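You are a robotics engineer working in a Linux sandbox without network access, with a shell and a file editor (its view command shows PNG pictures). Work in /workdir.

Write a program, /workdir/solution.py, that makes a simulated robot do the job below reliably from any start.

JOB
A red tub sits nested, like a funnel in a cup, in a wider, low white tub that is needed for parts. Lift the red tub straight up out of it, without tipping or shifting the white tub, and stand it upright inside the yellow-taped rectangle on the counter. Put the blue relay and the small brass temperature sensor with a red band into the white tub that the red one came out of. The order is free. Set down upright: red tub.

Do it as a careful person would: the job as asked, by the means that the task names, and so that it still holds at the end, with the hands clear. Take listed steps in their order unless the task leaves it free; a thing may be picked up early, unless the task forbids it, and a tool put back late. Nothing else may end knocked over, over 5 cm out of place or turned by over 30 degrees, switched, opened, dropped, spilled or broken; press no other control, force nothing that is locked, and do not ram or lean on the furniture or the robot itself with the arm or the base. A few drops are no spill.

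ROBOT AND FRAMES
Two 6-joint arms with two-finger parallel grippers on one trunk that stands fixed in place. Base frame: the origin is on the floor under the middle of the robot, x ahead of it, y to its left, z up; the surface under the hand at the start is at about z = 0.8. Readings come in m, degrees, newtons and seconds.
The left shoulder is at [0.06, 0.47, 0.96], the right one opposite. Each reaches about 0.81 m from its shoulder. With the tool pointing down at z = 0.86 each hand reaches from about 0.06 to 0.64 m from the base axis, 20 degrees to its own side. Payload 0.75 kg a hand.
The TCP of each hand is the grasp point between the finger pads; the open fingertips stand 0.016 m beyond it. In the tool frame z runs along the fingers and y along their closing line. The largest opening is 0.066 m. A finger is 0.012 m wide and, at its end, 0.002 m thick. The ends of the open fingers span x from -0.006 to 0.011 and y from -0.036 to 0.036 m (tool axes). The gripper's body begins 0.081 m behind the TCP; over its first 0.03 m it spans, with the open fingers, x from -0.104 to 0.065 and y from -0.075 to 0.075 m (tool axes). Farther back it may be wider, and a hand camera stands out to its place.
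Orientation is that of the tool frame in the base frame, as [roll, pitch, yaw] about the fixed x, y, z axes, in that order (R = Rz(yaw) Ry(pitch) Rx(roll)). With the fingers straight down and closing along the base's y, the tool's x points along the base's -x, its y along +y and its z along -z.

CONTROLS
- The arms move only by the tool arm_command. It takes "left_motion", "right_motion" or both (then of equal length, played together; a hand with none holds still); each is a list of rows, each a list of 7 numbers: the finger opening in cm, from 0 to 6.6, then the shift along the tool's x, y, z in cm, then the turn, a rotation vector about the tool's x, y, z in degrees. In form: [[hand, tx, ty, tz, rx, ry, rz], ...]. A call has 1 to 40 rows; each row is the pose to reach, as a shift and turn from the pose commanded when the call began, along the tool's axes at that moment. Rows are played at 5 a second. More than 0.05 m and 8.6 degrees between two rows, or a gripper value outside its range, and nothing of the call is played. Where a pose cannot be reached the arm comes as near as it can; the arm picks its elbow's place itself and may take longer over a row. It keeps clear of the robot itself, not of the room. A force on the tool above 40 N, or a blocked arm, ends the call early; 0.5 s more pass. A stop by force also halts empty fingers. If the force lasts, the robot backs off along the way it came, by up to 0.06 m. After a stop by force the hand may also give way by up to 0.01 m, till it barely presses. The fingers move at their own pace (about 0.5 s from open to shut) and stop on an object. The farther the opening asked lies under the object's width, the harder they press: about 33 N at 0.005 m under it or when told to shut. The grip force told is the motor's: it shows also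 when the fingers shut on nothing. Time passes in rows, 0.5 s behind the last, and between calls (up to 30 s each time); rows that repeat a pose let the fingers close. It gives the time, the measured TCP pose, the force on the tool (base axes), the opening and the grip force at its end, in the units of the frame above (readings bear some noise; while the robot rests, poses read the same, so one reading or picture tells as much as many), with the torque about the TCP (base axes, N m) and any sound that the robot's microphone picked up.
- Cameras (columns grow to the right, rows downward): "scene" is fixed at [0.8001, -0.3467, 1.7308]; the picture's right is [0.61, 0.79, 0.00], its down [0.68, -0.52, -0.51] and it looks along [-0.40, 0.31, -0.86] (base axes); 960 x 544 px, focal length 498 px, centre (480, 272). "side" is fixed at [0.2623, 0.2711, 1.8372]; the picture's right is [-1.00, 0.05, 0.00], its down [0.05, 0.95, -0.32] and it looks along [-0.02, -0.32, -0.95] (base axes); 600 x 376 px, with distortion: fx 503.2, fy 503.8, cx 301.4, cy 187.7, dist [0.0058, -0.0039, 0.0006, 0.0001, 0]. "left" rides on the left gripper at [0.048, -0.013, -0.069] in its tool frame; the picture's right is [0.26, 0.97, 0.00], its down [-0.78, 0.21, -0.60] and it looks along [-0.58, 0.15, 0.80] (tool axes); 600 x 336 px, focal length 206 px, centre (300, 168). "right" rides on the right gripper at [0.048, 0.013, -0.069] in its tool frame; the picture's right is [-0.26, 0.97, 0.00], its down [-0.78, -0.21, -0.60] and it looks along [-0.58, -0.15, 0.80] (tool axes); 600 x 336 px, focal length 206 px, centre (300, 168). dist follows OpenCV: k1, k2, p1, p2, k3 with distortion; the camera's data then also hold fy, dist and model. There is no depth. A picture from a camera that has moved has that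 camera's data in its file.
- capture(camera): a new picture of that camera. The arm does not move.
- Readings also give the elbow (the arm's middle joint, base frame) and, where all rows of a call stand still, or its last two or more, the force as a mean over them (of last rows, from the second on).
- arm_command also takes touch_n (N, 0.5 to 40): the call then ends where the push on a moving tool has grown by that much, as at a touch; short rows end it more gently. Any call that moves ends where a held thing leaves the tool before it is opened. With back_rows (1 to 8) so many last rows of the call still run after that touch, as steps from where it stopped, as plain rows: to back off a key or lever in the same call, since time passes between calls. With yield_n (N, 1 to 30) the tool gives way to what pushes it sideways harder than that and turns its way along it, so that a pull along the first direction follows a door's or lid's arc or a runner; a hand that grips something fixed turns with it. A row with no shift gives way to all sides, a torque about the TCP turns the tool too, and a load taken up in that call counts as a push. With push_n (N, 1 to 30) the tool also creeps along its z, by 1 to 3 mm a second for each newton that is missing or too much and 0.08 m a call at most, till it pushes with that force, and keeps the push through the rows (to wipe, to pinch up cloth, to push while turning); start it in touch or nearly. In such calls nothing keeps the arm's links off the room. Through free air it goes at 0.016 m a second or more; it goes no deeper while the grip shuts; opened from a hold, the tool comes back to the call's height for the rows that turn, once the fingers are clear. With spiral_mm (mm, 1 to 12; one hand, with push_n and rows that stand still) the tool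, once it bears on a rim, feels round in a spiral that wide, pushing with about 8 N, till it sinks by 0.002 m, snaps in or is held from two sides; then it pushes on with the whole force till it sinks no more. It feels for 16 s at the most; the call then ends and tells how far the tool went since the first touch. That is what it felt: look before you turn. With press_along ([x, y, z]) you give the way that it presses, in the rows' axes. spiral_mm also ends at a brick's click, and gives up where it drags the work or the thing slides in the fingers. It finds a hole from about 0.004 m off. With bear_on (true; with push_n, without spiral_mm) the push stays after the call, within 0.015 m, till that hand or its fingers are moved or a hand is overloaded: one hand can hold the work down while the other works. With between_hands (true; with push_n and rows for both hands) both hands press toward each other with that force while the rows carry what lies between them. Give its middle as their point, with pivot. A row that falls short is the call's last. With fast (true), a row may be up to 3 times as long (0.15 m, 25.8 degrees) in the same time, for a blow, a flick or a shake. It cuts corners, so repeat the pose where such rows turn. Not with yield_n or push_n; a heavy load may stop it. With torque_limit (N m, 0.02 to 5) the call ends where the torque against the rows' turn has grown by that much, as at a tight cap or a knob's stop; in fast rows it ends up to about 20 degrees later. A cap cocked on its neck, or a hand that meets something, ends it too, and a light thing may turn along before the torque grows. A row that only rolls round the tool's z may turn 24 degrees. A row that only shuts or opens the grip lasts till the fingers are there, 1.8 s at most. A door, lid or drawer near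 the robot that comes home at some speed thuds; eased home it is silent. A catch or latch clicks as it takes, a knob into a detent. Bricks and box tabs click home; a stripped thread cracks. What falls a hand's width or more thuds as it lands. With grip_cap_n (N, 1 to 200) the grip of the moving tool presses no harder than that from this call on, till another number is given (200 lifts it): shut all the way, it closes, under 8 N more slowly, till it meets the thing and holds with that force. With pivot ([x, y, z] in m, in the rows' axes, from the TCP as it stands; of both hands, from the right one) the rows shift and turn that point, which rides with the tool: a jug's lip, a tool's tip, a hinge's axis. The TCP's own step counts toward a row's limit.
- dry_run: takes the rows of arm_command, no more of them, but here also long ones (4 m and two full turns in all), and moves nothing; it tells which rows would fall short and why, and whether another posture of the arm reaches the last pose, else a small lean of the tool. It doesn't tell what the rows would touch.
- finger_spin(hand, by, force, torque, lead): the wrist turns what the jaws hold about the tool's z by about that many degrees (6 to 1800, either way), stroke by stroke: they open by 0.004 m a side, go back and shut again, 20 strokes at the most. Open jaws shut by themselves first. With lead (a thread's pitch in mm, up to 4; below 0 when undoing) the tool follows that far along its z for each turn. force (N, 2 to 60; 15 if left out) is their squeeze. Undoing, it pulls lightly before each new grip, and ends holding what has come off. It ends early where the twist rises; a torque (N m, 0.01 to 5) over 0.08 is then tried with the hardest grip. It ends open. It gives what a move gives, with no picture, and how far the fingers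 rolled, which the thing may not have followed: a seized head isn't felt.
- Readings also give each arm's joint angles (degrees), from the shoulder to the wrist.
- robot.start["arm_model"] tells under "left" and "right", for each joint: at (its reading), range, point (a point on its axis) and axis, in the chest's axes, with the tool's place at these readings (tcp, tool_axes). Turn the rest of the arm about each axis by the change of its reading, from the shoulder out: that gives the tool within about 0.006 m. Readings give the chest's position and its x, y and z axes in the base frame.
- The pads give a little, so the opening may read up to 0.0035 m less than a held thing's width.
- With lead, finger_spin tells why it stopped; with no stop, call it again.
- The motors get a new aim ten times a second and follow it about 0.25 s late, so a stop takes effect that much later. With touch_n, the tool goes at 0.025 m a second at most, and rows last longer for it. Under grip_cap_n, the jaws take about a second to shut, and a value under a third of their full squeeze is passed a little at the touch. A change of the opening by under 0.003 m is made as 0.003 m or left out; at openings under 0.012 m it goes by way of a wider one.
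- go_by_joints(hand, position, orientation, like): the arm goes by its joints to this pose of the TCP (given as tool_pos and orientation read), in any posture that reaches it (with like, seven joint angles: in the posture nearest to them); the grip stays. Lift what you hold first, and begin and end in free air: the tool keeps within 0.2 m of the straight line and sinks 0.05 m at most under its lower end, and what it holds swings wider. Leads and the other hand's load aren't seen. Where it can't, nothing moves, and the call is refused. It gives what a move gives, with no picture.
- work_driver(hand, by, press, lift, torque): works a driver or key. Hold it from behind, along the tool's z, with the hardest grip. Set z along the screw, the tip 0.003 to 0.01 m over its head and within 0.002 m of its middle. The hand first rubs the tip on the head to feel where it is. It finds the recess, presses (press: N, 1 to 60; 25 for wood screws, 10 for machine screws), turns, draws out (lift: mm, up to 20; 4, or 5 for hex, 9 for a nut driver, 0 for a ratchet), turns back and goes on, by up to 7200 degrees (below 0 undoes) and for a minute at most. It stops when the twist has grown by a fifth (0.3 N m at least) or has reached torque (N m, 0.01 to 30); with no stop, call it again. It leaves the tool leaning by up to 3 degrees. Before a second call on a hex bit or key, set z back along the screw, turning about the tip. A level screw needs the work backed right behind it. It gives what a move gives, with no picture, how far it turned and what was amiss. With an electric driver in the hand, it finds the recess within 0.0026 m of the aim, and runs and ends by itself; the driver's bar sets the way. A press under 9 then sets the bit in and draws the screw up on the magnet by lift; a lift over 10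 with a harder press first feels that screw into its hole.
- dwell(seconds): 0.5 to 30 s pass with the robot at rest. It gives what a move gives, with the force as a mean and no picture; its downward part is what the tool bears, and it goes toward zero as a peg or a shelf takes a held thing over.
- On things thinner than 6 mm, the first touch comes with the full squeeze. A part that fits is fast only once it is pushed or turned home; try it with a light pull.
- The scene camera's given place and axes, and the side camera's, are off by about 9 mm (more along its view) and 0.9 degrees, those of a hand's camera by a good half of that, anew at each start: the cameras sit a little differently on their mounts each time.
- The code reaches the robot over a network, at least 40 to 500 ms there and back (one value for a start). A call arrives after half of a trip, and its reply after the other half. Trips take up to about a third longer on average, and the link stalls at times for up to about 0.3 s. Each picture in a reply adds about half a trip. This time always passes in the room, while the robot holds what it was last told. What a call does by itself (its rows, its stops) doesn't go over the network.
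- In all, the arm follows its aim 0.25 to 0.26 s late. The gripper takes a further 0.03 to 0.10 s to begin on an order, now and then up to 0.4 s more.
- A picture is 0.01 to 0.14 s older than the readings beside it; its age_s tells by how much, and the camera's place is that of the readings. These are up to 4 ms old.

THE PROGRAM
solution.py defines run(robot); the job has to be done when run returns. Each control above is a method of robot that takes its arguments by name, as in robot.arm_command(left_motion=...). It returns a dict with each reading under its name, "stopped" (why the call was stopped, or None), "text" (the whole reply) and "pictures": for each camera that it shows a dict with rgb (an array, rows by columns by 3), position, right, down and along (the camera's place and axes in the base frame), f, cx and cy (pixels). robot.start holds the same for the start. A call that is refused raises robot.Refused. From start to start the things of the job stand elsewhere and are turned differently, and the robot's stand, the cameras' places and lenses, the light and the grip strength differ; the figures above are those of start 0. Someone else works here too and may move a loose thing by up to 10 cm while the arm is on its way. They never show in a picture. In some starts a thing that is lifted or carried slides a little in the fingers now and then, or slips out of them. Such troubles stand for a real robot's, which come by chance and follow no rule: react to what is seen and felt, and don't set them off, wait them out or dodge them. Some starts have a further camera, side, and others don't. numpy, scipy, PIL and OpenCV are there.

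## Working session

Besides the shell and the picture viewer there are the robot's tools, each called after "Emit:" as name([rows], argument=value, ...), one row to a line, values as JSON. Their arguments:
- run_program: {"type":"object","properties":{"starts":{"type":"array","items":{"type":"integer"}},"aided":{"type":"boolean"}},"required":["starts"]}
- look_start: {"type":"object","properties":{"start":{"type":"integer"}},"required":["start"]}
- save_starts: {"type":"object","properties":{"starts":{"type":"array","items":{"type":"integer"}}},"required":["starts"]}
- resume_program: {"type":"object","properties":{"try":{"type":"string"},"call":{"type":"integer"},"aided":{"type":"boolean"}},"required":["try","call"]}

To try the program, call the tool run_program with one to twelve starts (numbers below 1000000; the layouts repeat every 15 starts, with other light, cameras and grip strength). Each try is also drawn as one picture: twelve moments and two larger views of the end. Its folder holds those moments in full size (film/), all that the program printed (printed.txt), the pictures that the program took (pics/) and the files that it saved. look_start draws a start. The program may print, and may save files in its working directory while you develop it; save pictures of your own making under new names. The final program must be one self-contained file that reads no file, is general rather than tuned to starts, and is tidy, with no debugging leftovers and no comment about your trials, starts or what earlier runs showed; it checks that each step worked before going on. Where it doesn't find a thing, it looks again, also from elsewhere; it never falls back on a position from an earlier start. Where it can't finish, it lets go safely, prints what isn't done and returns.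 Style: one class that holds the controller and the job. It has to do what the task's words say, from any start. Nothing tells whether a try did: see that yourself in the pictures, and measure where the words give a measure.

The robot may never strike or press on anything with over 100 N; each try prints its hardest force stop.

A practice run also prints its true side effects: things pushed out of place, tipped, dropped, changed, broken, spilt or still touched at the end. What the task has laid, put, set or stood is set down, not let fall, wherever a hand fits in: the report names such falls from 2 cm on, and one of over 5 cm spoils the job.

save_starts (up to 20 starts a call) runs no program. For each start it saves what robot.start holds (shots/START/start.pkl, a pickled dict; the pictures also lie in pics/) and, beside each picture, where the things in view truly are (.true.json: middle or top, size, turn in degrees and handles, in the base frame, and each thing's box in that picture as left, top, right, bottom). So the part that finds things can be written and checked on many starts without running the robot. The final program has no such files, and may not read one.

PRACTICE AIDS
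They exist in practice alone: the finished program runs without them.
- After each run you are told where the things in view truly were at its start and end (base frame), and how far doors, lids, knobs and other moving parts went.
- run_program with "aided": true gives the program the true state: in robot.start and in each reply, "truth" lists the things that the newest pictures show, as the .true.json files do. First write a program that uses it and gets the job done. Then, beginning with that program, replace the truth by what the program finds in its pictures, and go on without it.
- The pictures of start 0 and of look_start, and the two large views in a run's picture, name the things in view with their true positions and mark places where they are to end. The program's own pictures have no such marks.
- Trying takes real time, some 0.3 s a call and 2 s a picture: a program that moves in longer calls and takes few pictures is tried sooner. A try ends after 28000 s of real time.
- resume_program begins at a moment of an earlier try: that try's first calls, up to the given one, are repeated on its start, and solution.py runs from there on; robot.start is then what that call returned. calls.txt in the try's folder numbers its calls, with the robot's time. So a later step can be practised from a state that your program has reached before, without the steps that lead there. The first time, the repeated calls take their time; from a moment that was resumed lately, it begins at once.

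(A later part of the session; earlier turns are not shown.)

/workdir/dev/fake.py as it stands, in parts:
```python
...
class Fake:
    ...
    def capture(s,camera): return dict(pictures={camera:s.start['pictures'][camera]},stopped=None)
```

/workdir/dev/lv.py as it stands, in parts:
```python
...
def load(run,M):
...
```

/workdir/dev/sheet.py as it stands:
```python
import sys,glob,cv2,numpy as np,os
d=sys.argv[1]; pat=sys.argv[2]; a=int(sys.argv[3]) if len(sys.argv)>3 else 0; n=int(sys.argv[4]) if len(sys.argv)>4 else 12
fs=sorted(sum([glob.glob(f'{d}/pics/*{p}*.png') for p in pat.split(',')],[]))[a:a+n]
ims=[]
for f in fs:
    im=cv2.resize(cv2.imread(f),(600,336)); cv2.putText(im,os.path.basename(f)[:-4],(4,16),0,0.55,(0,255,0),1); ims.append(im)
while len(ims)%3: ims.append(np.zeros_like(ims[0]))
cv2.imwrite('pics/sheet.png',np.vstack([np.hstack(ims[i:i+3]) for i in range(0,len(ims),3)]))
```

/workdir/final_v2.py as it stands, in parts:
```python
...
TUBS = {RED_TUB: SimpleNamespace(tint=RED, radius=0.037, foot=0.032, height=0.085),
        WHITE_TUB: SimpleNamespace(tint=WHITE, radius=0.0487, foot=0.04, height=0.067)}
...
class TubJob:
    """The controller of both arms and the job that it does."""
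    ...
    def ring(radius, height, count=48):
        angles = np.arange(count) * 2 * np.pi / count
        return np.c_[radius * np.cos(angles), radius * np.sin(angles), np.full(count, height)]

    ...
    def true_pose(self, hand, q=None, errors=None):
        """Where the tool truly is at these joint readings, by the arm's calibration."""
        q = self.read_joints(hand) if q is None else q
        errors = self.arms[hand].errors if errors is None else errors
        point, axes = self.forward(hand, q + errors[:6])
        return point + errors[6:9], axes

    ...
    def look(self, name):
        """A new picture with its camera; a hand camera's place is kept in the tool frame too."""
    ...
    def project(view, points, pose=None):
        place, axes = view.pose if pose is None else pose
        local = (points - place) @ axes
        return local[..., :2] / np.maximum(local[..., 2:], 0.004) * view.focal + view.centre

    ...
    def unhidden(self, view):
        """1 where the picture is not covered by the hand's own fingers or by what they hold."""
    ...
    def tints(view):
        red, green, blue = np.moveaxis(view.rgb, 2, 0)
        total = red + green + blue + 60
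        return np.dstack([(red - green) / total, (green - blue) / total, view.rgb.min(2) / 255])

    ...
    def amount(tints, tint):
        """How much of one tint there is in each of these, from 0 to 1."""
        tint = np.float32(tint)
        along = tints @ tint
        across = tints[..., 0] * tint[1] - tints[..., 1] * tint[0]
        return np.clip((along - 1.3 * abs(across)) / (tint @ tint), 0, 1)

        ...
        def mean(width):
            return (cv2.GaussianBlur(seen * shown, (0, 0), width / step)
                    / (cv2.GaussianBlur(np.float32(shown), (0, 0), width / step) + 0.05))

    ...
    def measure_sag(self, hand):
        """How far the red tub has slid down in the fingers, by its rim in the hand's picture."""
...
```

```bash
cd /workdir && for s in 224 215; do grep -E "SAG|CAL|GRASP red|SIGHT right red|FAIL" runs/025_start$s/dev.txt | cut -c1-220 | head -50; echo; done
```

```text
[19 53s] CAL right [ 26.7   5.4  -5.9 -84.3  22.6  34.6   7.1   5.7   0.4  -6.9   1.8   4.4  -1.4  -1.3  -3.4   1.2] [84, 84, 140, 134, 122, 86]
[21 61s] SIGHT right red tub True [] [ 0.5048 -0.1473  0.804   0.    ] {'centre': [0.5, -0.15, 0.846], 'yaw': -90.0, 'tilt': 0, 'foot_top_z': [0.804, 0.889]}
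[24 71s] SIGHT right red tub True [] [ 0.5053 -0.148   0.804   0.    ] {'centre': [0.5, -0.15, 0.846], 'yaw': -90.0, 'tilt': 0, 'foot_top_z': [0.804, 0.889]}
[26 74s] GRASP red tub right [ 0.4854 -0.1743  0.8731] [-39.   4.  -0.] 0.024 0.75
[33 83s] SAG 0.0 [ 0.4834 -0.1757  0.8889] {'centre': [0.498, -0.152, 0.861], 'yaw': -91.0, 'tilt': 3, 'foot_top_z': [0.816, 0.907]}
[35 86s] SAG 0.0 [ 0.4836 -0.1745  0.919 ] {'centre': [0.498, -0.15, 0.891], 'yaw': -91.0, 'tilt': 3, 'foot_top_z': [0.846, 0.936]}
[37 88s] SAG 0.032 [ 0.4857 -0.1735  0.9461] {'centre': [0.5, -0.148, 0.919], 'yaw': -91.0, 'tilt': 3, 'foot_top_z': [0.874, 0.964]}
[50 110s] SIGHT right red tub True [] [ 0.5084 -0.1441  0.8     0.    ] {'centre': [0.502, -0.148, 0.846], 'yaw': -89.0, 'tilt': 0, 'foot_top_z': [0.804, 0.889]}
[53 119s] SIGHT right red tub True [] [ 0.5075 -0.1456  0.804   0.    ] {'centre': [0.502, -0.148, 0.846], 'yaw': -89.0, 'tilt': 0, 'foot_top_z': [0.804, 0.889]}
[54 121s] GRASP red tub right [ 0.4876 -0.172   0.8731] [-39.   4.  -0.] 0.024 0.75
[61 130s] SAG 0.003 [ 0.487  -0.1737  0.8929] {'centre': [0.502, -0.15, 0.865], 'yaw': -90.0, 'tilt': 3, 'foot_top_z': [0.819, 0.91]}
[63 133s] SAG 0.031 [ 0.4877 -0.1717  0.9211] {'centre': [0.503, -0.148, 0.893], 'yaw': -90.0, 'tilt': 3, 'foot_top_z': [0.848, 0.938]}
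[76 154s] SIGHT right red tub True [] [ 0.5074 -0.1456  0.8     0.    ] {'centre': [0.501, -0.149, 0.846], 'yaw': -90.0, 'tilt': 0, 'foot_top_z': [0.804, 0.889]}
[79 163s] SIGHT right red tub True [] [ 0.5063 -0.1469  0.804   0.    ] {'centre': [0.501, -0.149, 0.846], 'yaw': -90.0, 'tilt': 0, 'foot_top_z': [0.804, 0.889]}
[80 165s] GRASP red tub right [ 0.4864 -0.1732  0.8731] [-39.   4.   0.] 0.024 0.75
[87 174s] SAG 0.011 [ 0.4866 -0.1744  0.8988] {'centre': [0.501, -0.15, 0.86], 'yaw': -91.0, 'tilt': 3, 'foot_top_z': [0.815, 0.905]}
[89 176s] SAG 0.009 [ 0.486  -0.1745  0.9176] {'centre': [0.5, -0.15, 0.878], 'yaw': -91.0, 'tilt': 3, 'foot_top_z': [0.833, 0.924]}
[91 179s] SAG 0.008 [ 0.4866 -0.1734  0.9465] {'centre': [0.501, -0.149, 0.907], 'yaw': -91.0, 'tilt': 4, 'foot_top_z': [0.861, 0.953]}
[93 181s] SAG 0.009 [ 0.4863 -0.1727  0.9687] {'centre': [0.5, -0.147, 0.93], 'yaw': -90.0, 'tilt': 3, 'foot_top_z': [0.884, 0.975]}
[95 185s] SAG 0.009 [ 0.5988 -0.326   0.9655] {'centre': [0.621, -0.308, 0.928], 'yaw': -111.0, 'tilt': 4, 'foot_top_z': [0.883, 0.974]}
[107 207s] SIGHT right red tub True [] [ 0.6277 -0.306   0.8     0.    ] {'centre': [0.623, -0.308, 0.843], 'yaw': -110.0, 'tilt': 0, 'foot_top_z': [0.8, 0.885]}
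[122 245s] CAL left [-25.7  -1.2   7.7  51.6  -4.9 -44.7   8.3   3.8   1.1  -4.6   4.5  11.4   1.9   9.7  -5.3   6.1] [57, 63, 118, 107, 118, 72]
[260 528s] SIGHT right red tub True [] [ 0.6275 -0.3061  0.8     0.    ] {'centre': [0.623, -0.308, 0.843], 'yaw': -110.0, 'tilt': 0, 'foot_top_z': [0.8, 0.885]}

[19 57s] CAL right [-20.5   9.8 -20.5  59.8 -45.1 -13.8 -17.5  -1.4  -1.    3.8   2.3 -10.7  -9.7  -9.2  -7.1   4.5] [84, 84, 150, 110, 125, 85]
[21 65s] SIGHT right red tub True [] [ 0.3973 -0.0972  0.804   0.    ] {'centre': [0.4, -0.1, 0.846], 'yaw': -90.0, 'tilt': 0, 'foot_top_z': [0.804, 0.889]}
[24 71s] SIGHT right red tub True [] [ 0.3981 -0.0983  0.804   0.    ] {'centre': [0.4, -0.1, 0.846], 'yaw': -90.0, 'tilt': 0, 'foot_top_z': [0.804, 0.889]}
[26 74s] GRASP red tub right [ 0.4179 -0.1248  0.873 ] [33. -0.  0.] 0.024 0.02
[33 85s] SAG 0.002 [ 0.4168 -0.1262  0.8872] {'centre': [0.399, -0.103, 0.859], 'yaw': -89.0, 'tilt': 3, 'foot_top_z': [0.814, 0.904]}
[35 88s] SAG 0.002 [ 0.418 -0.125  0.917] {'centre': [0.401, -0.101, 0.889], 'yaw': -90.0, 'tilt': 3, 'foot_top_z': [0.845, 0.934]}
[37 90s] SAG 0.002 [ 0.4175 -0.1249  0.9424] {'centre': [0.4, -0.101, 0.914], 'yaw': -90.0, 'tilt': 3, 'foot_top_z': [0.87, 0.959]}
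[39 93s] SAG 0.002 [ 0.4179 -0.1245  0.9576] {'centre': [0.401, -0.101, 0.93], 'yaw': -90.0, 'tilt': 3, 'foot_top_z': [0.885, 0.975]}
[41 97s] SAG 0.002 [ 0.5486 -0.2905  0.9576] {'centre': [0.544, -0.26, 0.928], 'yaw': -114.0, 'tilt': 3, 'foot_top_z': [0.884, 0.973]}
[54 119s] SIGHT right red tub True [] [ 0.5431 -0.2588  0.8     0.    ] {'centre': [0.546, -0.26, 0.843], 'yaw': -114.0, 'tilt': 0, 'foot_top_z': [0.8, 0.885]}
[69 161s] CAL left [ -7.7   1.5 -14.7  60.4   2.5  11.7 -11.4  -2.7  -2.9  -9.5   2.1   3.8   1.4   1.1  14.2   4.8] [72, 64, 128, 121, 132, 92]
[165 402s] SIGHT right red tub True [] [ 0.5436 -0.2586  0.8     0.    ] {'centre': [0.546, -0.26, 0.843], 'yaw': -114.0, 'tilt': 0, 'foot_top_z': [0.8, 0.885]}
```

```bash
cd /workdir && python dev/sheet.py runs/024_start224 right 20 30 && python - <<'EOF'
import cv2
im=cv2.imread('/workdir/pics/sheet.png')
import numpy as np
tiles=[im[r*336:(r+1)*336,c*600:(c+1)*600] for r in range(10) for c in range(3)]
tiles=[cv2.resize(t,(380,213),interpolation=cv2.INTER_AREA) for t in tiles]
cv2.imwrite('/workdir/pics/sheet2.png',np.vstack([np.hstack(tiles[i:i+5]) for i in range(0,30,5)]))
EOF
cat > dev/sg.py <<'EOF'
import glob,pickle,sys,importlib.util,numpy as np,cv2
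from types import SimpleNamespace as NS
spec=importlib.util.spec_from_file_location('s','final_v2.py'); S=importlib.util.module_from_spec(spec); spec.loader.exec_module(S)
UP=S.UP
def new(self,hand):
    view, tub = self.look(hand), S.TUBS[S.RED_TUB]
    point, axes = self.true_pose(hand)
    body = point + axes @ view.load.foot + np.vstack([self.ring(tub.foot, 0), self.ring(tub.radius, tub.height)])
    red = (np.minimum(self.amount(self.tints(view), tub.tint), 0.5) - 0.25) * self.unhidden(view)
    def covered(sag):
        outline = cv2.convexHull(np.int32(self.project(view, body - UP * sag)))
        return red[cv2.fillConvexPoly(np.zeros(red.shape, np.uint8), outline, 1) > 0].sum()
    return max(np.arange(0, 0.05, 0.001), key=covered)
rows=[]
for f in sorted(glob.glob('runs/*/log.pkl')):
    try: L=pickle.load(open(f,'rb'))
    except Exception as e: continue
    if 'views' not in L: continue
    st=dict(L['start']); st['pictures']={}
    j=S.TubJob(NS(start=st,Refused=KeyError)); out=[]
    for d in L['views']:
        v=NS(**d)
        if not getattr(v,'load',None) or v.load.name!=S.RED_TUB or not hasattr(v.load,'foot'): continue
        t=[x for x in v.truth if x['name']=='tub of nuts']
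        if not t: continue
        v.rgb=np.float32(v.rgb); j.arms[v.name].errors=v.errors
        if not hasattr(v.load,'corners'): v.load.corners=v.load.foot[None]
        j.look=lambda h,v=v:v; j.read_joints=lambda h,v=v:v.joints
        p,R=j.true_pose(v.name); true=(p+R@v.load.foot)[2]-(t[0]['centre'][2]-0.0425)
        r=(true,j.measure_sag(v.name),new(j,v.name)); rows.append(r); out.append('%d/%d/%d'%tuple(np.round(np.array(r)*1000)))
    if out: print(f[5:-8],' '.join(out))
r=np.array(rows)*1000
for k,n in((1,'old'),(2,'new')):
    e=r[:,k]-np.maximum(r[:,0],0); print(n,len(e),e.mean().round(2),e.std().round(2),e.min().round(1),e.max().round(1))
EOF
python dev/sg.py | tail -62
```

```text
006_start0 1/1/45
006_start6 0/0/48
008_start14 -2/0/0
008_start3 -2/0/0
008_start5 16/13/15
012_start1 0/0/0 0/0/0 0/0/0 1/0/0 0/0/0 -2/0/0
012_start11 1/1/0 2/2/0 1/1/1 1/0/0 3/1/0 1/0/0
012_start13 2/0/3 2/2/3 2/1/3 0/1/2 2/1/3 0/1/2
012_start3 0/1/0 0/0/0 1/0/0 0/0/0 0/0/0 0/0/1
012_start5 2/4/5 1/3/4 2/4/5 2/4/5 3/2/5 2/0/2
012_start9 1/0/0 2/1/0 2/1/0 1/1/1 2/0/1 0/0/0
013_start10 1/0/0 2/0/0 2/0/1 1/0/0 2/1/0 1/0/0
013_start12 2/0/0 2/0/0 1/2/0 1/1/0 2/0/0 0/0/0
013_start18 1/0/0 1/0/0 2/1/0 1/1/0 2/0/1 0/0/0
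013_start2 1/0/0 2/1/0 1/1/0 2/0/0 0/1/0 -2/0/0
013_start20 1/0/1 1/2/1 1/1/1 1/2/1 3/1/2 1/0/0
013_start4 1/0/1 2/1/1 1/1/1 1/1/0 2/1/1 -1/0/0
013_start7 1/1/1 1/1/2 1/2/1 1/2/2 2/2/1 0/1/0
013_start8 2/6/0 1/0/0 2/0/0 2/0/0 2/0/0 2/0/0 1/0/0 -2/0/0
016_start111 2/1/1 2/1/1 2/2/1 2/2/0 1/0/1 -1/0/0
016_start12 2/1/1 1/2/2 2/2/2 1/1/1 2/1/2 0/0/0
016_start18 2/2/0 2/1/0 2/1/0 2/0/0 2/1/0 1/0/0
017_start21 2/0/3 1/0/2 1/2/2 1/0/2 1/2/4 0/0/2
017_start22 1/0/2 1/2/1 1/2/1 1/3/1 3/0/0 0/0/0
017_start23 1/0/0 2/0/0 2/0/0 2/0/0 0/0/0 -2/0/0
017_start24 2/2/1 2/1/1 2/1/1 2/2/2 2/1/1 0/0/0
017_start25 1/0/0 1/0/0 1/1/0 2/1/0 1/0/0 -1/46/0
017_start29 2/0/0 2/0/0 2/0/0 2/0/0 0/0/0 -2/0/0
017_start30 12/11/11 11/10/10 12/10/10 11/11/10 12/9/11 9/9/8
017_start31 1/0/0 1/0/0 2/0/0 1/0/0 1/1/0 0/49/0
019_start1 0/1/0 0/1/0 0/1/0 1/0/0 -1/1/0 -1/0/0
019_start24 1/2/1 2/0/2 2/1/2 2/2/2 2/2/2 0/0/0
019_start29 2/2/0 13/8/7 13/7/7 13/6/6 11/7/6 9/8/7
019_start32 2/0/0 2/0/0 1/0/0 2/0/0 0/1/0 -1/0/0
019_start33 0/0/1 0/0/0 0/0/0 1/0/0 1/1/1 0/0/0
019_start34 1/1/1 1/0/1 2/0/1 1/1/1 2/0/1 0/0/0
020_start36 2/1/0 1/0/0 1/1/0 2/0/0 1/0/0 -1/0/0
020_start37 0/3/2 1/3/2 1/3/2 0/2/1 2/3/2 0/2/1
022_start202 1/1/2 1/2/2 1/4/2 1/2/2 2/3/2 1/1/1
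022_start207 1/0/0 2/1/0 2/0/1 2/1/1 1/0/1 -1/0/0
025_start215 2/2/0 2/2/0 2/2/0 1/2/0 3/2/0 1/1/0
025_start224 2/30/0 2/0/0 1/32/0 2/0/0 1/32/0 1/31/0 1/0/0 12/9/10 13/9/8 13/8/8 12/9/8 11/9/9 9/9/8
old 236 0.33 6.03 -6.9 49.0
new 236 -0.32 4.52 -6.9 48.0
```

View /workdir/pics/sheet2.png

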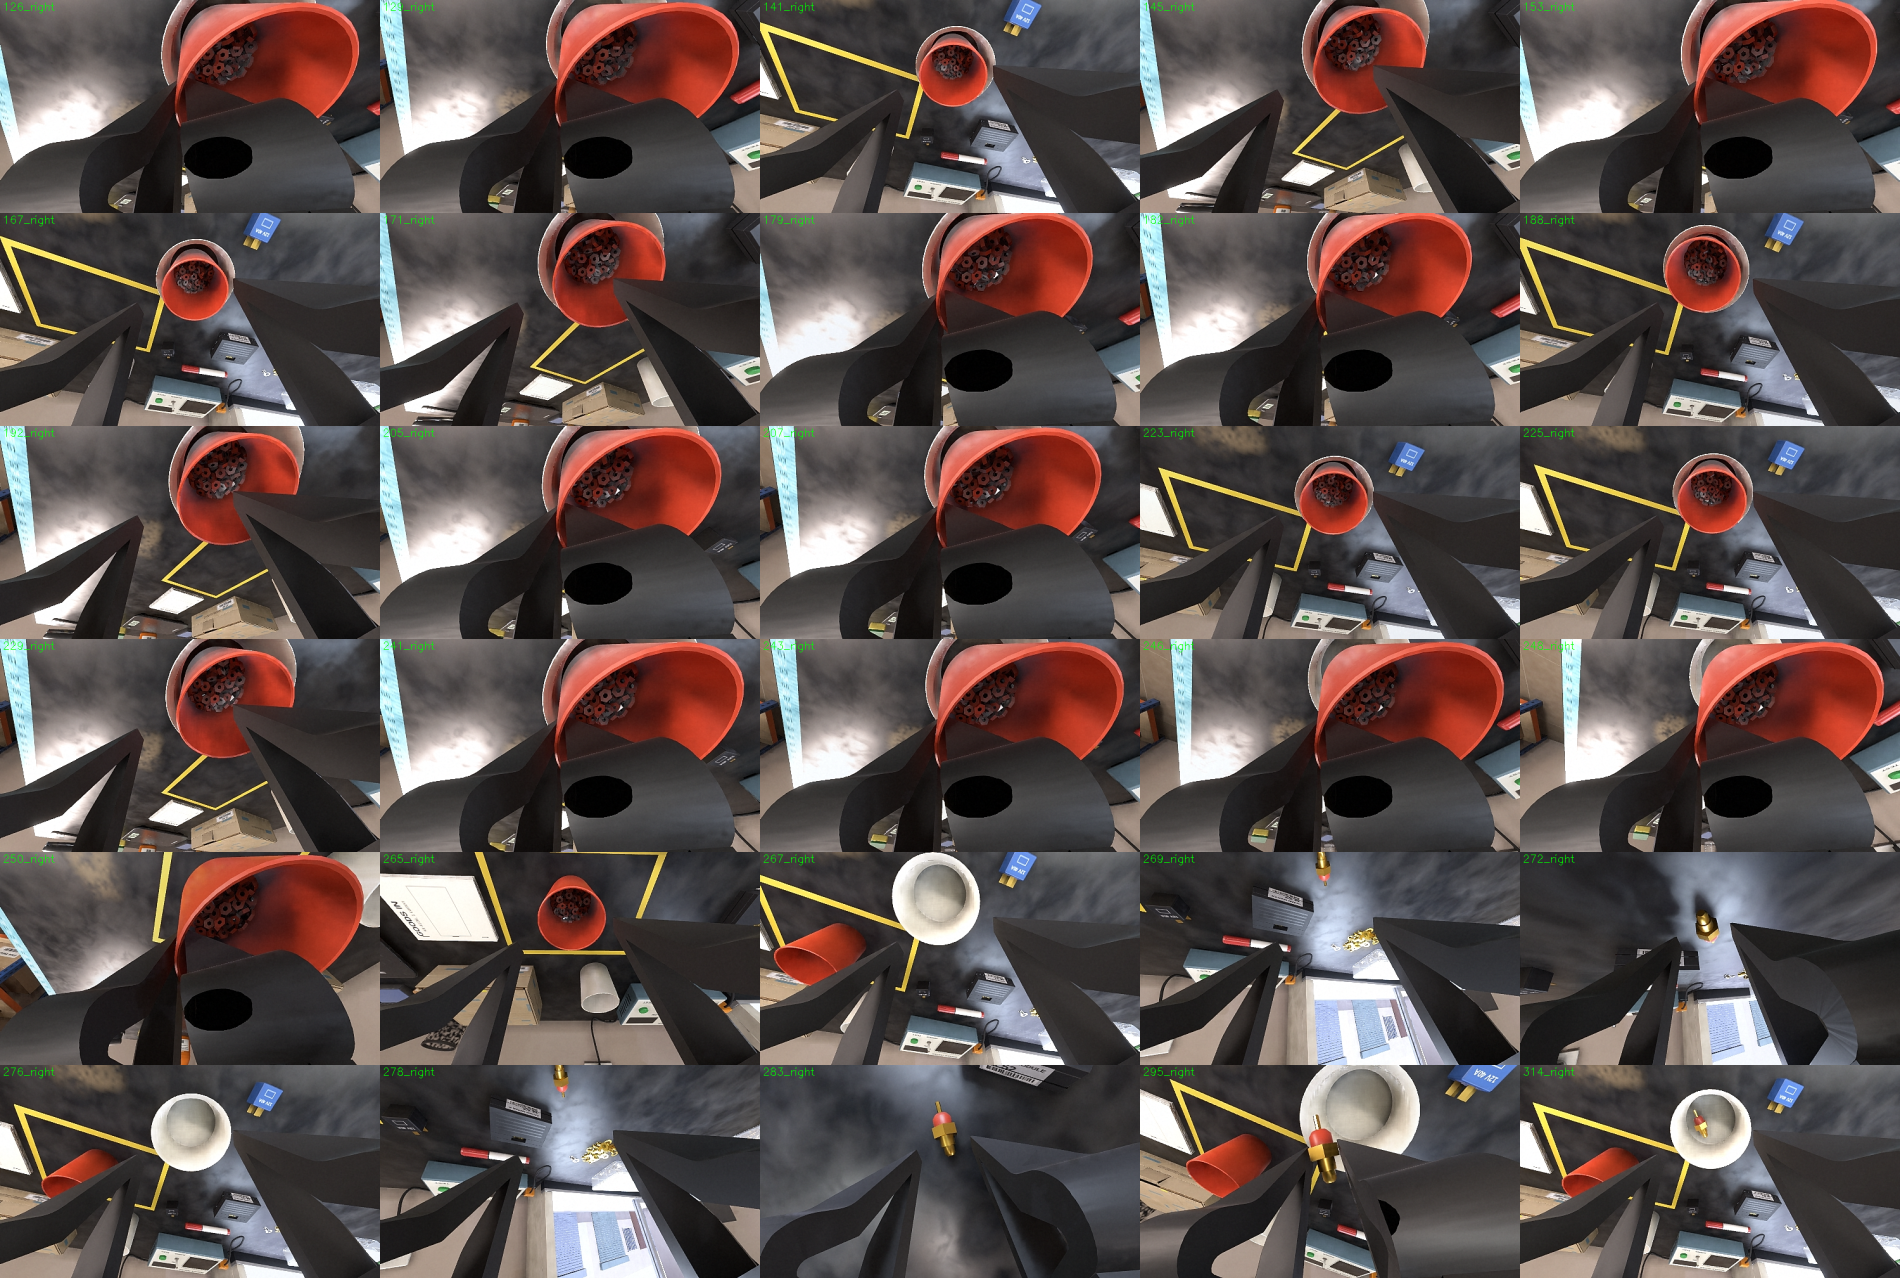

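```bash
cd /workdir && python - <<'EOF'
import pickle
L=pickle.load(open('runs/006_start0/log.pkl','rb'))
for d in L['views']:
    if d.get('load') and d['load'].name=='red tub': print('old log: corners of load',d['load'].corners.shape)
EOF
ls runs/024_start224/pics/*.png | sed 's/.*\///' | tail -n +5 > /tmp/p.txt; grep capture runs/024_start224/calls.txt > /tmp/c.txt; paste /tmp/c.txt /tmp/p.txt | sed -n 28,42p; sed -n 146,200p runs/024_start224/calls.txt | tr '\n' ';'
cat > solution.py <<'EOF'
def run(robot):
    r=robot.capture(camera='right')
    print(r['right_tool_pos'],r['right_orientation'],r['right_finger_gap'],r['right_contact_force'])
    seen={}
    for t in r['truth']+robot.capture(camera='scene')['truth']:
        if t['name'] in('tub of nuts','plastic tub'): seen[t['name']]={k:t[k] for k in('centre','yaw','tilt','foot_top_z')}
    print(seen)
    raise SystemError('probe only')
EOF
```

```text
old log: corners of load (48, 3)
125 259.7 s capture	153_right.png
138 283.3 s capture	167_right.png
141 293.0 s capture	171_right.png
149 305.0 s capture	179_right.png
151 307.3 s capture	182_right.png
157 320.0 s capture	188_right.png
160 328.7 s capture	192_right.png
172 345.2 s capture	205_right.png
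174 347.6 s capture	207_right.png
189 373.8 s capture	223_right.png
191 376.2 s capture	225_right.png
194 385.4 s capture	229_right.png
206 402.5 s capture	241_right.png
208 404.9 s capture	243_right.png
210 407.4 s capture	246_right.png
146 301.4 s arm_command;147 303.0 s arm_command;148 304.9 s arm_command;149 305.0 s capture;150 307.2 s arm_command;151 307.3 s capture;152 309.9 s arm_command;153 311.6 s arm_command;154 313.1 s arm_command;155 314.0 s go_by_joints;156 319.9 s arm_command;157 320.0 s capture;158 326.7 s arm_command;159 328.6 s arm_command;160 328.7 s capture;161 330.2 s arm_command;162 331.4 s arm_command;163 332.7 s arm_command;164 334.1 s arm_command;165 335.4 s arm_command;166 336.6 s arm_command;167 337.9 s arm_command;168 339.3 s arm_command;169 341.3 s arm_command;170 343.2 s arm_command;171 345.0 s arm_command;172 345.2 s capture;173 347.5 s arm_command;174 347.6 s capture;175 349.2 s arm_command;176 350.4 s arm_command;177 351.6 s arm_command;178 352.9 s arm_command;179 354.1 s arm_command;180 355.4 s arm_command;181 356.6 s arm_command;182 357.9 s arm_command;183 359.3 s arm_command;184 360.6 s arm_command;185 362.2 s arm_command;186 365.8 s arm_command;187 367.8 s arm_command;188 373.7 s arm_command;189 373.8 s capture;190 376.1 s arm_command;191 376.2 s capture;192 383.2 s arm_command;193 385.2 s arm_command;194 385.4 s capture;195 386.9 s arm_command;196 388.1 s arm_command;197 389.4 s arm_command;198 390.8 s arm_command;199 392.1 s arm_command;200 393.5 s arm_command;
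```

Emit:
resume_program(try="024_start224", call=138, aided=true)

```text
start 224: the program crashed; ended at 284 s after 1 calls; force stops 0; side effects: none; picture: runs/026_start224/film.png
truly, at the start (base frame, m): tub of nuts middle [0.5, -0.15, 0.846], turned -90.0 degrees; packing area top [0.645, -0.31, 0.8], turned -90.0 degrees; relay middle [0.42, -0.094, 0.813], turned -87.0 degrees; plastic tub middle [0.5, -0.15, 0.833], turned -90.0 degrees; temperature sensor middle [0.539, 0.026, 0.809], turned -51.0 degrees; control module M 52 middle [0.635, 0.0, 0.813], turned -84.0 degrees; cable lug middle [0.612, 0.21, 0.808], turned -27.0 degrees; cable lug middle [0.61, 0.204, 0.811], turned -95.0 degrees; cable lug middle [0.618, 0.189, 0.807], turned 96.0 degrees; cable lug middle [0.622, 0.178, 0.815], turned 172.0 degrees; cable lug middle [0.629, 0.186, 0.807], turned 95.0 degrees; cable lug middle [0.625, 0.233, 0.812], turned 69.0 degrees; cable lug middle [0.639, 0.179, 0.811], turned 127.0 degrees
truly, at the end (base frame, m): tub of nuts middle [0.501, -0.154, 0.846], turned -90.0 degrees; packing area top [0.645, -0.31, 0.8], turned -90.0 degrees; relay middle [0.42, -0.094, 0.813], turned -87.0 degrees; plastic tub middle [0.499, -0.154, 0.833], turned -90.0 degrees; temperature sensor middle [0.539, 0.026, 0.809], turned -51.0 degrees; right catch middle [0.325, 0.564, 0.83], turned to 110.0 degrees (shut 0.0, open 110.0); relay middle [0.695, -0.143, 0.813], turned -70.0 degrees; control module M 52 middle [0.635, 0.0, 0.813], turned -84.0 degrees; open organiser middle [0.41, 0.638, 0.821], turned -90.0 degrees; organiser lid middle [0.552, 0.637, 0.884], turned to 147.0 degrees (shut 0.0, open 140.0); weighing tub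 middle [0.79, -0.25, 0.843], turned -90.0 degrees; marker pen middle [0.75, -0.02, 0.809], turned -85.0 degrees; left catch middle [0.627, 0.491, 0.844], turned to 0.0 degrees (shut 0.0, open 110.0); cable lug middle [0.622, 0.178, 0.815], turned 172.0 degrees; test button middle [0.874, -0.118, 0.855], slid to -0.0 (shut 0.0, open 0.003); tester power switch middle [0.869, -0.074, 0.867], turned to 0.0 degrees (shut 0.0, open 44.0)
truly, parts that move: right catch turns from 0 (shut) to 110 (open) degrees: 110 at the start, 110 to 110 on the way, 110 at the end; organiser lid turns from 0 (shut) to 140 (open) degrees: 147 at the start, 147 to 147 on the way, 147 at the end; left catch turns from 0 (shut) to 110 (open) degrees: 0 at the start, 0 to 0 on the way, 0 at the end; right catch turns from 0 (shut) to 110 (open) degrees: 0 at the start, 0 to 0 on the way, 0 at the end; mailer tuck flap turns from -17 (shut) to 90 (open) degrees: 0.5 at the start, 0.5 to 0.5 on the way, 0.5 at the end; mailer tab turns from 0 (shut) to 150 (open) degrees: 0 at the start, 0 to 0 on the way, 0 at the end; right catch turns from 0 (shut) to 110 (open) degrees: 110 at the start, 110 to 110 on the way, 110 at the end; mailer left dust flap turns from -11 (shut) to 85 (open) degrees: 0.6 at the start, 0.6 to 0.6 on the way, 0.6 at the end
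Traceback (most recent call last):
  File "solution.py", line 3, in run
    print(r['right_tool_pos'],r['right_orientation'],r['right_finger_gap'],r['right_contact_force'])
          ~^^^^^^^^^^^^^^^^^^
KeyError: 'right_tool_pos'
```

Emit:
resume_program(try="024_start224", call=160, aided=true)

```text
start 224: the program crashed; ended at 329 s after 1 calls; force stops 0; side effects: nut tub was dropped, not set down; picture: runs/027_start224/film.png
truly, at the start (base frame, m): tub of nuts middle [0.5, -0.15, 0.846], turned -90.0 degrees; packing area top [0.645, -0.31, 0.8], turned -90.0 degrees; relay middle [0.42, -0.094, 0.813], turned -87.0 degrees; plastic tub middle [0.5, -0.15, 0.833], turned -90.0 degrees; temperature sensor middle [0.539, 0.026, 0.809], turned -51.0 degrees; control module M 52 middle [0.635, 0.0, 0.813], turned -84.0 degrees; cable lug middle [0.612, 0.21, 0.808], turned -27.0 degrees; cable lug middle [0.61, 0.204, 0.811], turned -95.0 degrees; cable lug middle [0.618, 0.189, 0.807], turned 96.0 degrees; cable lug middle [0.622, 0.178, 0.815], turned 172.0 degrees; cable lug middle [0.629, 0.186, 0.807], turned 95.0 degrees; cable lug middle [0.625, 0.233, 0.812], turned 69.0 degrees; cable lug middle [0.639, 0.179, 0.811], turned 127.0 degrees
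truly, at the end (base frame, m): tub of nuts middle [0.469, -0.187, 0.846], turned -96.0 degrees; packing area top [0.645, -0.31, 0.8], turned -90.0 degrees; relay middle [0.42, -0.094, 0.813], turned -87.0 degrees; plastic tub middle [0.472, -0.183, 0.833], turned -98.0 degrees; temperature sensor middle [0.539, 0.026, 0.809], turned -51.0 degrees; relay middle [0.695, -0.143, 0.813], turned -70.0 degrees; right catch middle [0.325, 0.564, 0.83], turned to 110.0 degrees (shut 0.0, open 110.0); control module M 52 middle [0.635, 0.0, 0.813], turned -84.0 degrees; open organiser middle [0.41, 0.638, 0.821], turned -90.0 degrees; left catch middle [0.326, 0.714, 0.83], turned to 110.0 degrees (shut 0.0, open 110.0); weighing tub middle [0.79, -0.25, 0.843], turned -90.0 degrees; organiser lid middle [0.552, 0.637, 0.884], turned to 147.0 degrees (shut 0.0, open 140.0); marker pen middle [0.75, -0.02, 0.809], turned -85.0 degrees; left catch middle [0.627, 0.491, 0.844], turned to 0.0 degrees (shut 0.0, open 110.0); goods-in pad middle [0.645, -0.52, 0.804], turned 180.0 degrees; right catch middle [0.648, 0.342, 0.844], turned to 0.0 degrees (shut 0.0, open 110.0)
truly, parts that move: right catch turns from 0 (shut) to 110 (open) degrees: 110 at the start, 110 to 110 on the way, 110 at the end; left catch turns from 0 (shut) to 110 (open) degrees: 110 at the start, 110 to 110 on the way, 110 at the end; organiser lid turns from 0 (shut) to 140 (open) degrees: 147 at the start, 147 to 147 on the way, 147 at the end; left catch turns from 0 (shut) to 110 (open) degrees: 0 at the start, 0 to 0 on the way, 0 at the end; test button slides from 0 (shut) to 3 (open) mm: -0 at the start, -0 to -0 on the way, -0 at the end; right catch turns from 0 (shut) to 110 (open) degrees: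 110 at the start, 110 to 110 on the way, 110 at the end; right catch turns from 0 (shut) to 110 (open) degrees: 0 at the start, 0 to 0 on the way, 0 at the end
Traceback (most recent call last):
  File "solution.py", line 3, in run
    print(r['right_tool_pos'],r['right_orientation'],r['right_finger_gap'],r['right_contact_force'])
          ~^^^^^^^^^^^^^^^^^^
KeyError: 'right_tool_pos'
```

Emit:
resume_program(try="024_start224", call=170, aided=true)

```text
start 224: the program crashed; ended at 343 s after 1 calls; force stops 0; side effects: white tub is still touched; nut tub is still touched; picture: runs/028_start224/film.png
truly, at the start (base frame, m): tub of nuts middle [0.5, -0.15, 0.846], turned -90.0 degrees; packing area top [0.645, -0.31, 0.8], turned -90.0 degrees; relay middle [0.42, -0.094, 0.813], turned -87.0 degrees; plastic tub middle [0.5, -0.15, 0.833], turned -90.0 degrees; temperature sensor middle [0.539, 0.026, 0.809], turned -51.0 degrees; control module M 52 middle [0.635, 0.0, 0.813], turned -84.0 degrees; cable lug middle [0.612, 0.21, 0.808], turned -27.0 degrees; cable lug middle [0.61, 0.204, 0.811], turned -95.0 degrees; cable lug middle [0.618, 0.189, 0.807], turned 96.0 degrees; cable lug middle [0.622, 0.178, 0.815], turned 172.0 degrees; cable lug middle [0.629, 0.186, 0.807], turned 95.0 degrees; cable lug middle [0.625, 0.233, 0.812], turned 69.0 degrees; cable lug middle [0.639, 0.179, 0.811], turned 127.0 degrees
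truly, at the end (base frame, m): tub of nuts middle [0.489, -0.169, 0.846], turned -94.0 degrees; packing area top [0.645, -0.31, 0.8], turned -90.0 degrees; relay middle [0.42, -0.094, 0.813], turned -87.0 degrees; plastic tub middle [0.491, -0.164, 0.833], turned -94.0 degrees; temperature sensor middle [0.539, 0.026, 0.809], turned -51.0 degrees; relay middle [0.695, -0.143, 0.813], turned -70.0 degrees; right catch middle [0.325, 0.564, 0.83], turned to 110.0 degrees (shut 0.0, open 110.0); control module M 52 middle [0.635, 0.0, 0.813], turned -84.0 degrees; open organiser middle [0.41, 0.638, 0.821], turned -90.0 degrees; weighing tub middle [0.79, -0.25, 0.843], turned -90.0 degrees; left catch middle [0.326, 0.714, 0.83], turned to 110.0 degrees (shut 0.0, open 110.0); organiser lid middle [0.552, 0.637, 0.884], turned to 147.0 degrees (shut 0.0, open 140.0); marker pen middle [0.75, -0.02, 0.809], turned -85.0 degrees; goods-in pad middle [0.645, -0.52, 0.804], turned 180.0 degrees; left catch middle [0.627, 0.491, 0.844], turned to 0.0 degrees (shut 0.0, open 110.0); test button middle [0.874, -0.118, 0.855], slid to -0.0 (shut 0.0, open 0.003)
truly, parts that move: right catch turns from 0 (shut) to 110 (open) degrees: 110 at the start, 110 to 110 on the way, 110 at the end; left catch turns from 0 (shut) to 110 (open) degrees: 110 at the start, 110 to 110 on the way, 110 at the end; organiser lid turns from 0 (shut) to 140 (open) degrees: 147 at the start, 147 to 147 on the way, 147 at the end; left catch turns from 0 (shut) to 110 (open) degrees: 0 at the start, 0 to 0 on the way, 0 at the end; right catch turns from 0 (shut) to 110 (open) degrees: 0 at the start, 0 to 0 on the way, 0 at the end; right catch turns from 0 (shut) to 110 (open) degrees: 110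 at the start, 110 to 110 on the way, 110 at the end; test button slides from 0 (shut) to 3 (open) mm: -0 at the start, -0 to -0 on the way, -0 at the end
Traceback (most recent call last):
  File "solution.py", line 3, in run
    print(r['right_tool_pos'],r['right_orientation'],r['right_finger_gap'],r['right_contact_force'])
          ~^^^^^^^^^^^^^^^^^^
KeyError: 'right_tool_pos'
```

Emit:
resume_program(try="024_start224", call=174, aided=true)

```text
start 224: the program crashed; ended at 348 s after 1 calls; force stops 0; side effects: nut tub is still touched; picture: runs/029_start224/film.png
truly, at the start (base frame, m): tub of nuts middle [0.5, -0.15, 0.846], turned -90.0 degrees; packing area top [0.645, -0.31, 0.8], turned -90.0 degrees; relay middle [0.42, -0.094, 0.813], turned -87.0 degrees; plastic tub middle [0.5, -0.15, 0.833], turned -90.0 degrees; temperature sensor middle [0.539, 0.026, 0.809], turned -51.0 degrees; control module M 52 middle [0.635, 0.0, 0.813], turned -84.0 degrees; cable lug middle [0.612, 0.21, 0.808], turned -27.0 degrees; cable lug middle [0.61, 0.204, 0.811], turned -95.0 degrees; cable lug middle [0.618, 0.189, 0.807], turned 96.0 degrees; cable lug middle [0.622, 0.178, 0.815], turned 172.0 degrees; cable lug middle [0.629, 0.186, 0.807], turned 95.0 degrees; cable lug middle [0.625, 0.233, 0.812], turned 69.0 degrees; cable lug middle [0.639, 0.179, 0.811], turned 127.0 degrees
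truly, at the end (base frame, m): tub of nuts middle [0.487, -0.171, 0.88], turned -95.0 degrees; packing area top [0.645, -0.31, 0.8], turned -90.0 degrees; relay middle [0.42, -0.094, 0.813], turned -87.0 degrees; plastic tub middle [0.487, -0.169, 0.834], turned -94.0 degrees; temperature sensor middle [0.539, 0.026, 0.809], turned -51.0 degrees; right catch middle [0.325, 0.564, 0.83], turned to 110.0 degrees (shut 0.0, open 110.0); relay middle [0.695, -0.143, 0.813], turned -70.0 degrees; control module M 52 middle [0.635, 0.0, 0.813], turned -84.0 degrees; open organiser middle [0.41, 0.638, 0.821], turned -90.0 degrees; left catch middle [0.326, 0.714, 0.83], turned to 110.0 degrees (shut 0.0, open 110.0); weighing tub middle [0.79, -0.25, 0.843], turned -90.0 degrees; organiser lid middle [0.552, 0.637, 0.884], turned to 147.0 degrees (shut 0.0, open 140.0); marker pen middle [0.75, -0.02, 0.809], turned -85.0 degrees; left catch middle [0.627, 0.491, 0.844], turned to 0.0 degrees (shut 0.0, open 110.0); goods-in pad middle [0.645, -0.52, 0.804], turned 180.0 degrees; test button middle [0.874, -0.118, 0.855], slid to -0.0 (shut 0.0, open 0.003)
truly, parts that move: right catch turns from 0 (shut) to 110 (open) degrees: 110 at the start, 110 to 110 on the way, 110 at the end; left catch turns from 0 (shut) to 110 (open) degrees: 110 at the start, 110 to 110 on the way, 110 at the end; organiser lid turns from 0 (shut) to 140 (open) degrees: 147 at the start, 147 to 147 on the way, 147 at the end; left catch turns from 0 (shut) to 110 (open) degrees: 0 at the start, 0 to 0 on the way, 0 at the end; test button slides from 0 (shut) to 3 (open) mm: -0 at the start, -0 to -0 on the way, -0 at the end
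Traceback (most recent call last):
  File "solution.py", line 3, in run
    print(r['right_tool_pos'],r['right_orientation'],r['right_finger_gap'],r['right_contact_force'])
          ~^^^^^^^^^^^^^^^^^^
KeyError: 'right_tool_pos'
```

Emit:
resume_program(try="024_start224", call=184, aided=true)

```text
start 224: the program crashed; ended at 361 s after 1 calls; force stops 0; side effects: nut tub is still touched; picture: runs/030_start224/film.png
truly, at the start (base frame, m): tub of nuts middle [0.5, -0.15, 0.846], turned -90.0 degrees; packing area top [0.645, -0.31, 0.8], turned -90.0 degrees; relay middle [0.42, -0.094, 0.813], turned -87.0 degrees; plastic tub middle [0.5, -0.15, 0.833], turned -90.0 degrees; temperature sensor middle [0.539, 0.026, 0.809], turned -51.0 degrees; control module M 52 middle [0.635, 0.0, 0.813], turned -84.0 degrees; cable lug middle [0.612, 0.21, 0.808], turned -27.0 degrees; cable lug middle [0.61, 0.204, 0.811], turned -95.0 degrees; cable lug middle [0.618, 0.189, 0.807], turned 96.0 degrees; cable lug middle [0.622, 0.178, 0.815], turned 172.0 degrees; cable lug middle [0.629, 0.186, 0.807], turned 95.0 degrees; cable lug middle [0.625, 0.233, 0.812], turned 69.0 degrees; cable lug middle [0.639, 0.179, 0.811], turned 127.0 degrees
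truly, at the end (base frame, m): tub of nuts middle [0.488, -0.171, 0.849], turned -95.0 degrees; packing area top [0.645, -0.31, 0.8], turned -90.0 degrees; relay middle [0.42, -0.094, 0.813], turned -87.0 degrees; plastic tub middle [0.487, -0.169, 0.834], turned -94.0 degrees; temperature sensor middle [0.539, 0.026, 0.809], turned -51.0 degrees; relay middle [0.695, -0.143, 0.813], turned -70.0 degrees; right catch middle [0.325, 0.564, 0.83], turned to 110.0 degrees (shut 0.0, open 110.0); control module M 52 middle [0.635, 0.0, 0.813], turned -84.0 degrees; open organiser middle [0.41, 0.638, 0.821], turned -90.0 degrees; weighing tub middle [0.79, -0.25, 0.843], turned -90.0 degrees; left catch middle [0.326, 0.714, 0.83], turned to 110.0 degrees (shut 0.0, open 110.0); organiser lid middle [0.552, 0.637, 0.884], turned to 147.0 degrees (shut 0.0, open 140.0); marker pen middle [0.75, -0.02, 0.809], turned -85.0 degrees; goods-in pad middle [0.645, -0.52, 0.804], turned 180.0 degrees; left catch middle [0.627, 0.491, 0.844], turned to 0.0 degrees (shut 0.0, open 110.0); test button middle [0.874, -0.118, 0.855], slid to -0.0 (shut 0.0, open 0.003)
truly, parts that move: right catch turns from 0 (shut) to 110 (open) degrees: 110 at the start, 110 to 110 on the way, 110 at the end; left catch turns from 0 (shut) to 110 (open) degrees: 110 at the start, 110 to 110 on the way, 110 at the end; organiser lid turns from 0 (shut) to 140 (open) degrees: 147 at the start, 147 to 147 on the way, 147 at the end; left catch turns from 0 (shut) to 110 (open) degrees: 0 at the start, 0 to 0 on the way, 0 at the end; test button slides from 0 (shut) to 3 (open) mm: -0 at the start, -0 to -0 on the way, -0 at the end
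Traceback (most recent call last):
  File "solution.py", line 3, in run
    print(r['right_tool_pos'],r['right_orientation'],r['right_finger_gap'],r['right_contact_force'])
          ~^^^^^^^^^^^^^^^^^^
KeyError: 'right_tool_pos'
```

```bash
cd /workdir && cat > dev/sg2.py <<'EOF'
import json
src=open('dev/sg.py').read().split('rows=[]')[0]; exec(src)
L=pickle.load(open('runs/025_start224/log.pkl','rb'))
st=dict(L['start']); st['pictures']={}
j=S.TubJob(NS(start=st,Refused=KeyError))
d=[d for d in L['views'] if d.get('load') and d['load'].name==S.RED_TUB][1]
for n in '040 042 045 071 101 126 129 153 179 182 205 207 241 243 246 248'.split():
    v=NS(**d); v.rgb=np.float32(cv2.imread(f'runs/024_start224/pics/{n}_right.png')[...,::-1]); j.arms['right'].errors=v.errors
    j.look=lambda h,v=v:v; j.read_joints=lambda h,v=v:v.joints
    c=json.load(open(f'runs/024_start224/pics/{n}_right.json'))
    print(n,round(j.measure_sag('right'),3),round(new(j,'right'),3),c.get('position'),c.get('along'))
ims=[cv2.imread(f'runs/024_start224/pics/{n}_right.png') for n in '153 179 182 101 205 207'.split()]
cv2.imwrite('pics/sheet.png',np.vstack([np.hstack(ims[:3]),np.hstack(ims[3:])]))
EOF
python dev/sg2.py; grep -E "SAG|FINGERS right 0.0 |GRASP red" runs/019_start29/dev.txt runs/017_start30/dev.txt runs/008_start5/dev.txt | cut -c1-200 | head -30
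cat > solution.py <<'EOF'
def run(robot):
    r=robot.dwell(seconds=0.5)
    print(r['right_tool_pos'],r['right_orientation'],r['right_finger_gap'],r['right_contact_force'])
    seen={}
    for t in robot.capture(camera='right')['truth']+robot.capture(camera='scene')['truth']:
        if t['name'] in('tub of nuts','plastic tub'): seen[t['name']]={k:t[k] for k in('centre','yaw','tilt','foot_top_z')}
    print(seen)
EOF
```

```text
040 0.001 0.0 [0.4476, -0.1385, 0.9598] [0.3493, -0.4733, -0.8087]
042 0.001 0.0 [0.4486, -0.1385, 0.9883] [0.3559, -0.4635, -0.8115]
045 0.001 0.0 [0.4477, -0.1383, 1.0134] [0.3643, -0.456, -0.812]
071 0.001 0.0 [0.4483, -0.142, 0.9621] [0.3594, -0.4654, -0.8088]
101 0.007 0.005 [0.4481, -0.1433, 0.9621] [0.3591, -0.4663, -0.8084]
126 0.0 0.0 [0.448, -0.1424, 0.9624] [0.3522, -0.4676, -0.8108]
129 0.0 0.0 [0.448, -0.1422, 0.9894] [0.3573, -0.4657, -0.8097]
153 0.0 0.0 [0.4471, -0.1424, 0.9636] [0.3547, -0.4697, -0.8085]
179 0.01 0.009 [0.4476, -0.1413, 0.9674] [0.3635, -0.4627, -0.8086]
182 0.01 0.009 [0.4478, -0.1419, 0.9882] [0.3539, -0.4645, -0.8117]
205 0.006 0.004 [0.4366, -0.1583, 0.9596] [0.3409, -0.4793, -0.8088]
207 0.006 0.004 [0.4366, -0.1574, 0.9859] [0.3461, -0.469, -0.8126]
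241 0.0 0.0 [0.4346, -0.1598, 0.9594] [0.3393, -0.4782, -0.81]
243 0.0 0.0 [0.436, -0.1599, 0.9854] [0.3424, -0.4775, -0.8092]
246 0.032 0.0 [0.4362, -0.16, 1.0102] [0.3476, -0.4701, -0.8113]
248 0.031 0.0 [0.436, -0.1592, 1.0241] [0.3461, -0.4687, -0.8128]
runs/019_start29/dev.txt:[26 80s] GRASP red tub right [ 0.4689 -0.1785  0.8731] [-38.   4.  -0.] 0.024 0.75
runs/019_start29/dev.txt:[32 89s] FINGERS right 0.0 0.0029
runs/019_start29/dev.txt:[34 91s] SAG 0.002 [ 0.468  -0.1801  0.8911] {'centre': [0.498, -0.152, 0.862], 'yaw': -90.0, 'tilt': 3, 'foot_top_z': [0.817, 0.907]}
runs/019_start29/dev.txt:[36 94s] SAG 0.008 [ 0.4689 -0.1772  0.9231] {'centre': [0.502, -0.15, 0.883], 'yaw': -90.0, 'tilt': 5, 'foot_top_z': [0.837, 0.93]}
runs/019_start29/dev.txt:[38 97s] SAG 0.007 [ 0.4688 -0.1794  0.9445] {'centre': [0.501, -0.152, 0.904], 'yaw': -90.0, 'tilt': 5, 'foot_top_z': [0.858, 0.95]}
runs/019_start29/dev.txt:[40 100s] SAG 0.007 [ 0.4692 -0.1782  0.9652] {'centre': [0.502, -0.15, 0.925], 'yaw': -90.0, 'tilt': 5, 'foot_top_z': [0.879, 0.971]}
runs/019_start29/dev.txt:[42 104s] SAG 0.007 [ 0.5805 -0.3289  0.9641] {'centre': [0.621, -0.309, 0.926], 'yaw': -110.0, 'tilt': 4, 'foot_top_z': [0.88, 0.971]}
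runs/019_start29/dev.txt:[72 179s] FINGERS right 0.0 0.0196
runs/019_start29/dev.txt:[109 262s] FINGERS right 0.0 0.0269
runs/017_start30/dev.txt:[25 72s] GRASP red tub right [ 0.4288 -0.1252  0.873 ] [47. -0.  0.] 0.024 0.0
runs/017_start30/dev.txt:[33 84s] FINGERS right 0.0 0.0039
runs/017_start30/dev.txt:[35 86s] SAG 0.011 [ 0.427  -0.124   0.8951] {'centre': [0.398, -0.1, 0.855], 'yaw': -89.0, 'tilt': 3, 'foot_top_z': [0.81, 0.9]}
runs/017_start30/dev.txt:[37 89s] SAG 0.01 [ 0.4294 -0.1253  0.9187] {'centre': [0.4, -0.101, 0.879], 'yaw': -90.0, 'tilt': 3, 'foot_top_z': [0.834, 0.924]}
runs/017_start30/dev.txt:[39 91s] SAG 0.01 [ 0.4295 -0.1264  0.9452] {'centre': [0.401, -0.102, 0.905], 'yaw': -90.0, 'tilt': 3, 'foot_top_z': [0.86, 0.95]}
runs/017_start30/dev.txt:[41 94s] SAG 0.011 [ 0.4281 -0.1246  0.9709] {'centre': [0.4, -0.1, 0.931], 'yaw': -90.0, 'tilt': 3, 'foot_top_z': [0.886, 0.976]}
runs/017_start30/dev.txt:[43 98s] SAG 0.009 [ 0.5638 -0.293   0.9693] {'centre': [0.545, -0.258, 0.929], 'yaw': -114.0, 'tilt': 2, 'foot_top_z': [0.885, 0.974]}
runs/017_start30/dev.txt:[114 268s] FINGERS right 0.0 0.0195
runs/017_start30/dev.txt:[150 357s] FINGERS right 0.0 0.0267
runs/008_start5/dev.txt:[23 66s] GRASP red tub right [ 0.4105 -0.1324  0.887 ] [48. -0.  0.] 0.024 0.0
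runs/008_start5/dev.txt:[25 70s] FINGERS right 0.0 0.0039
```

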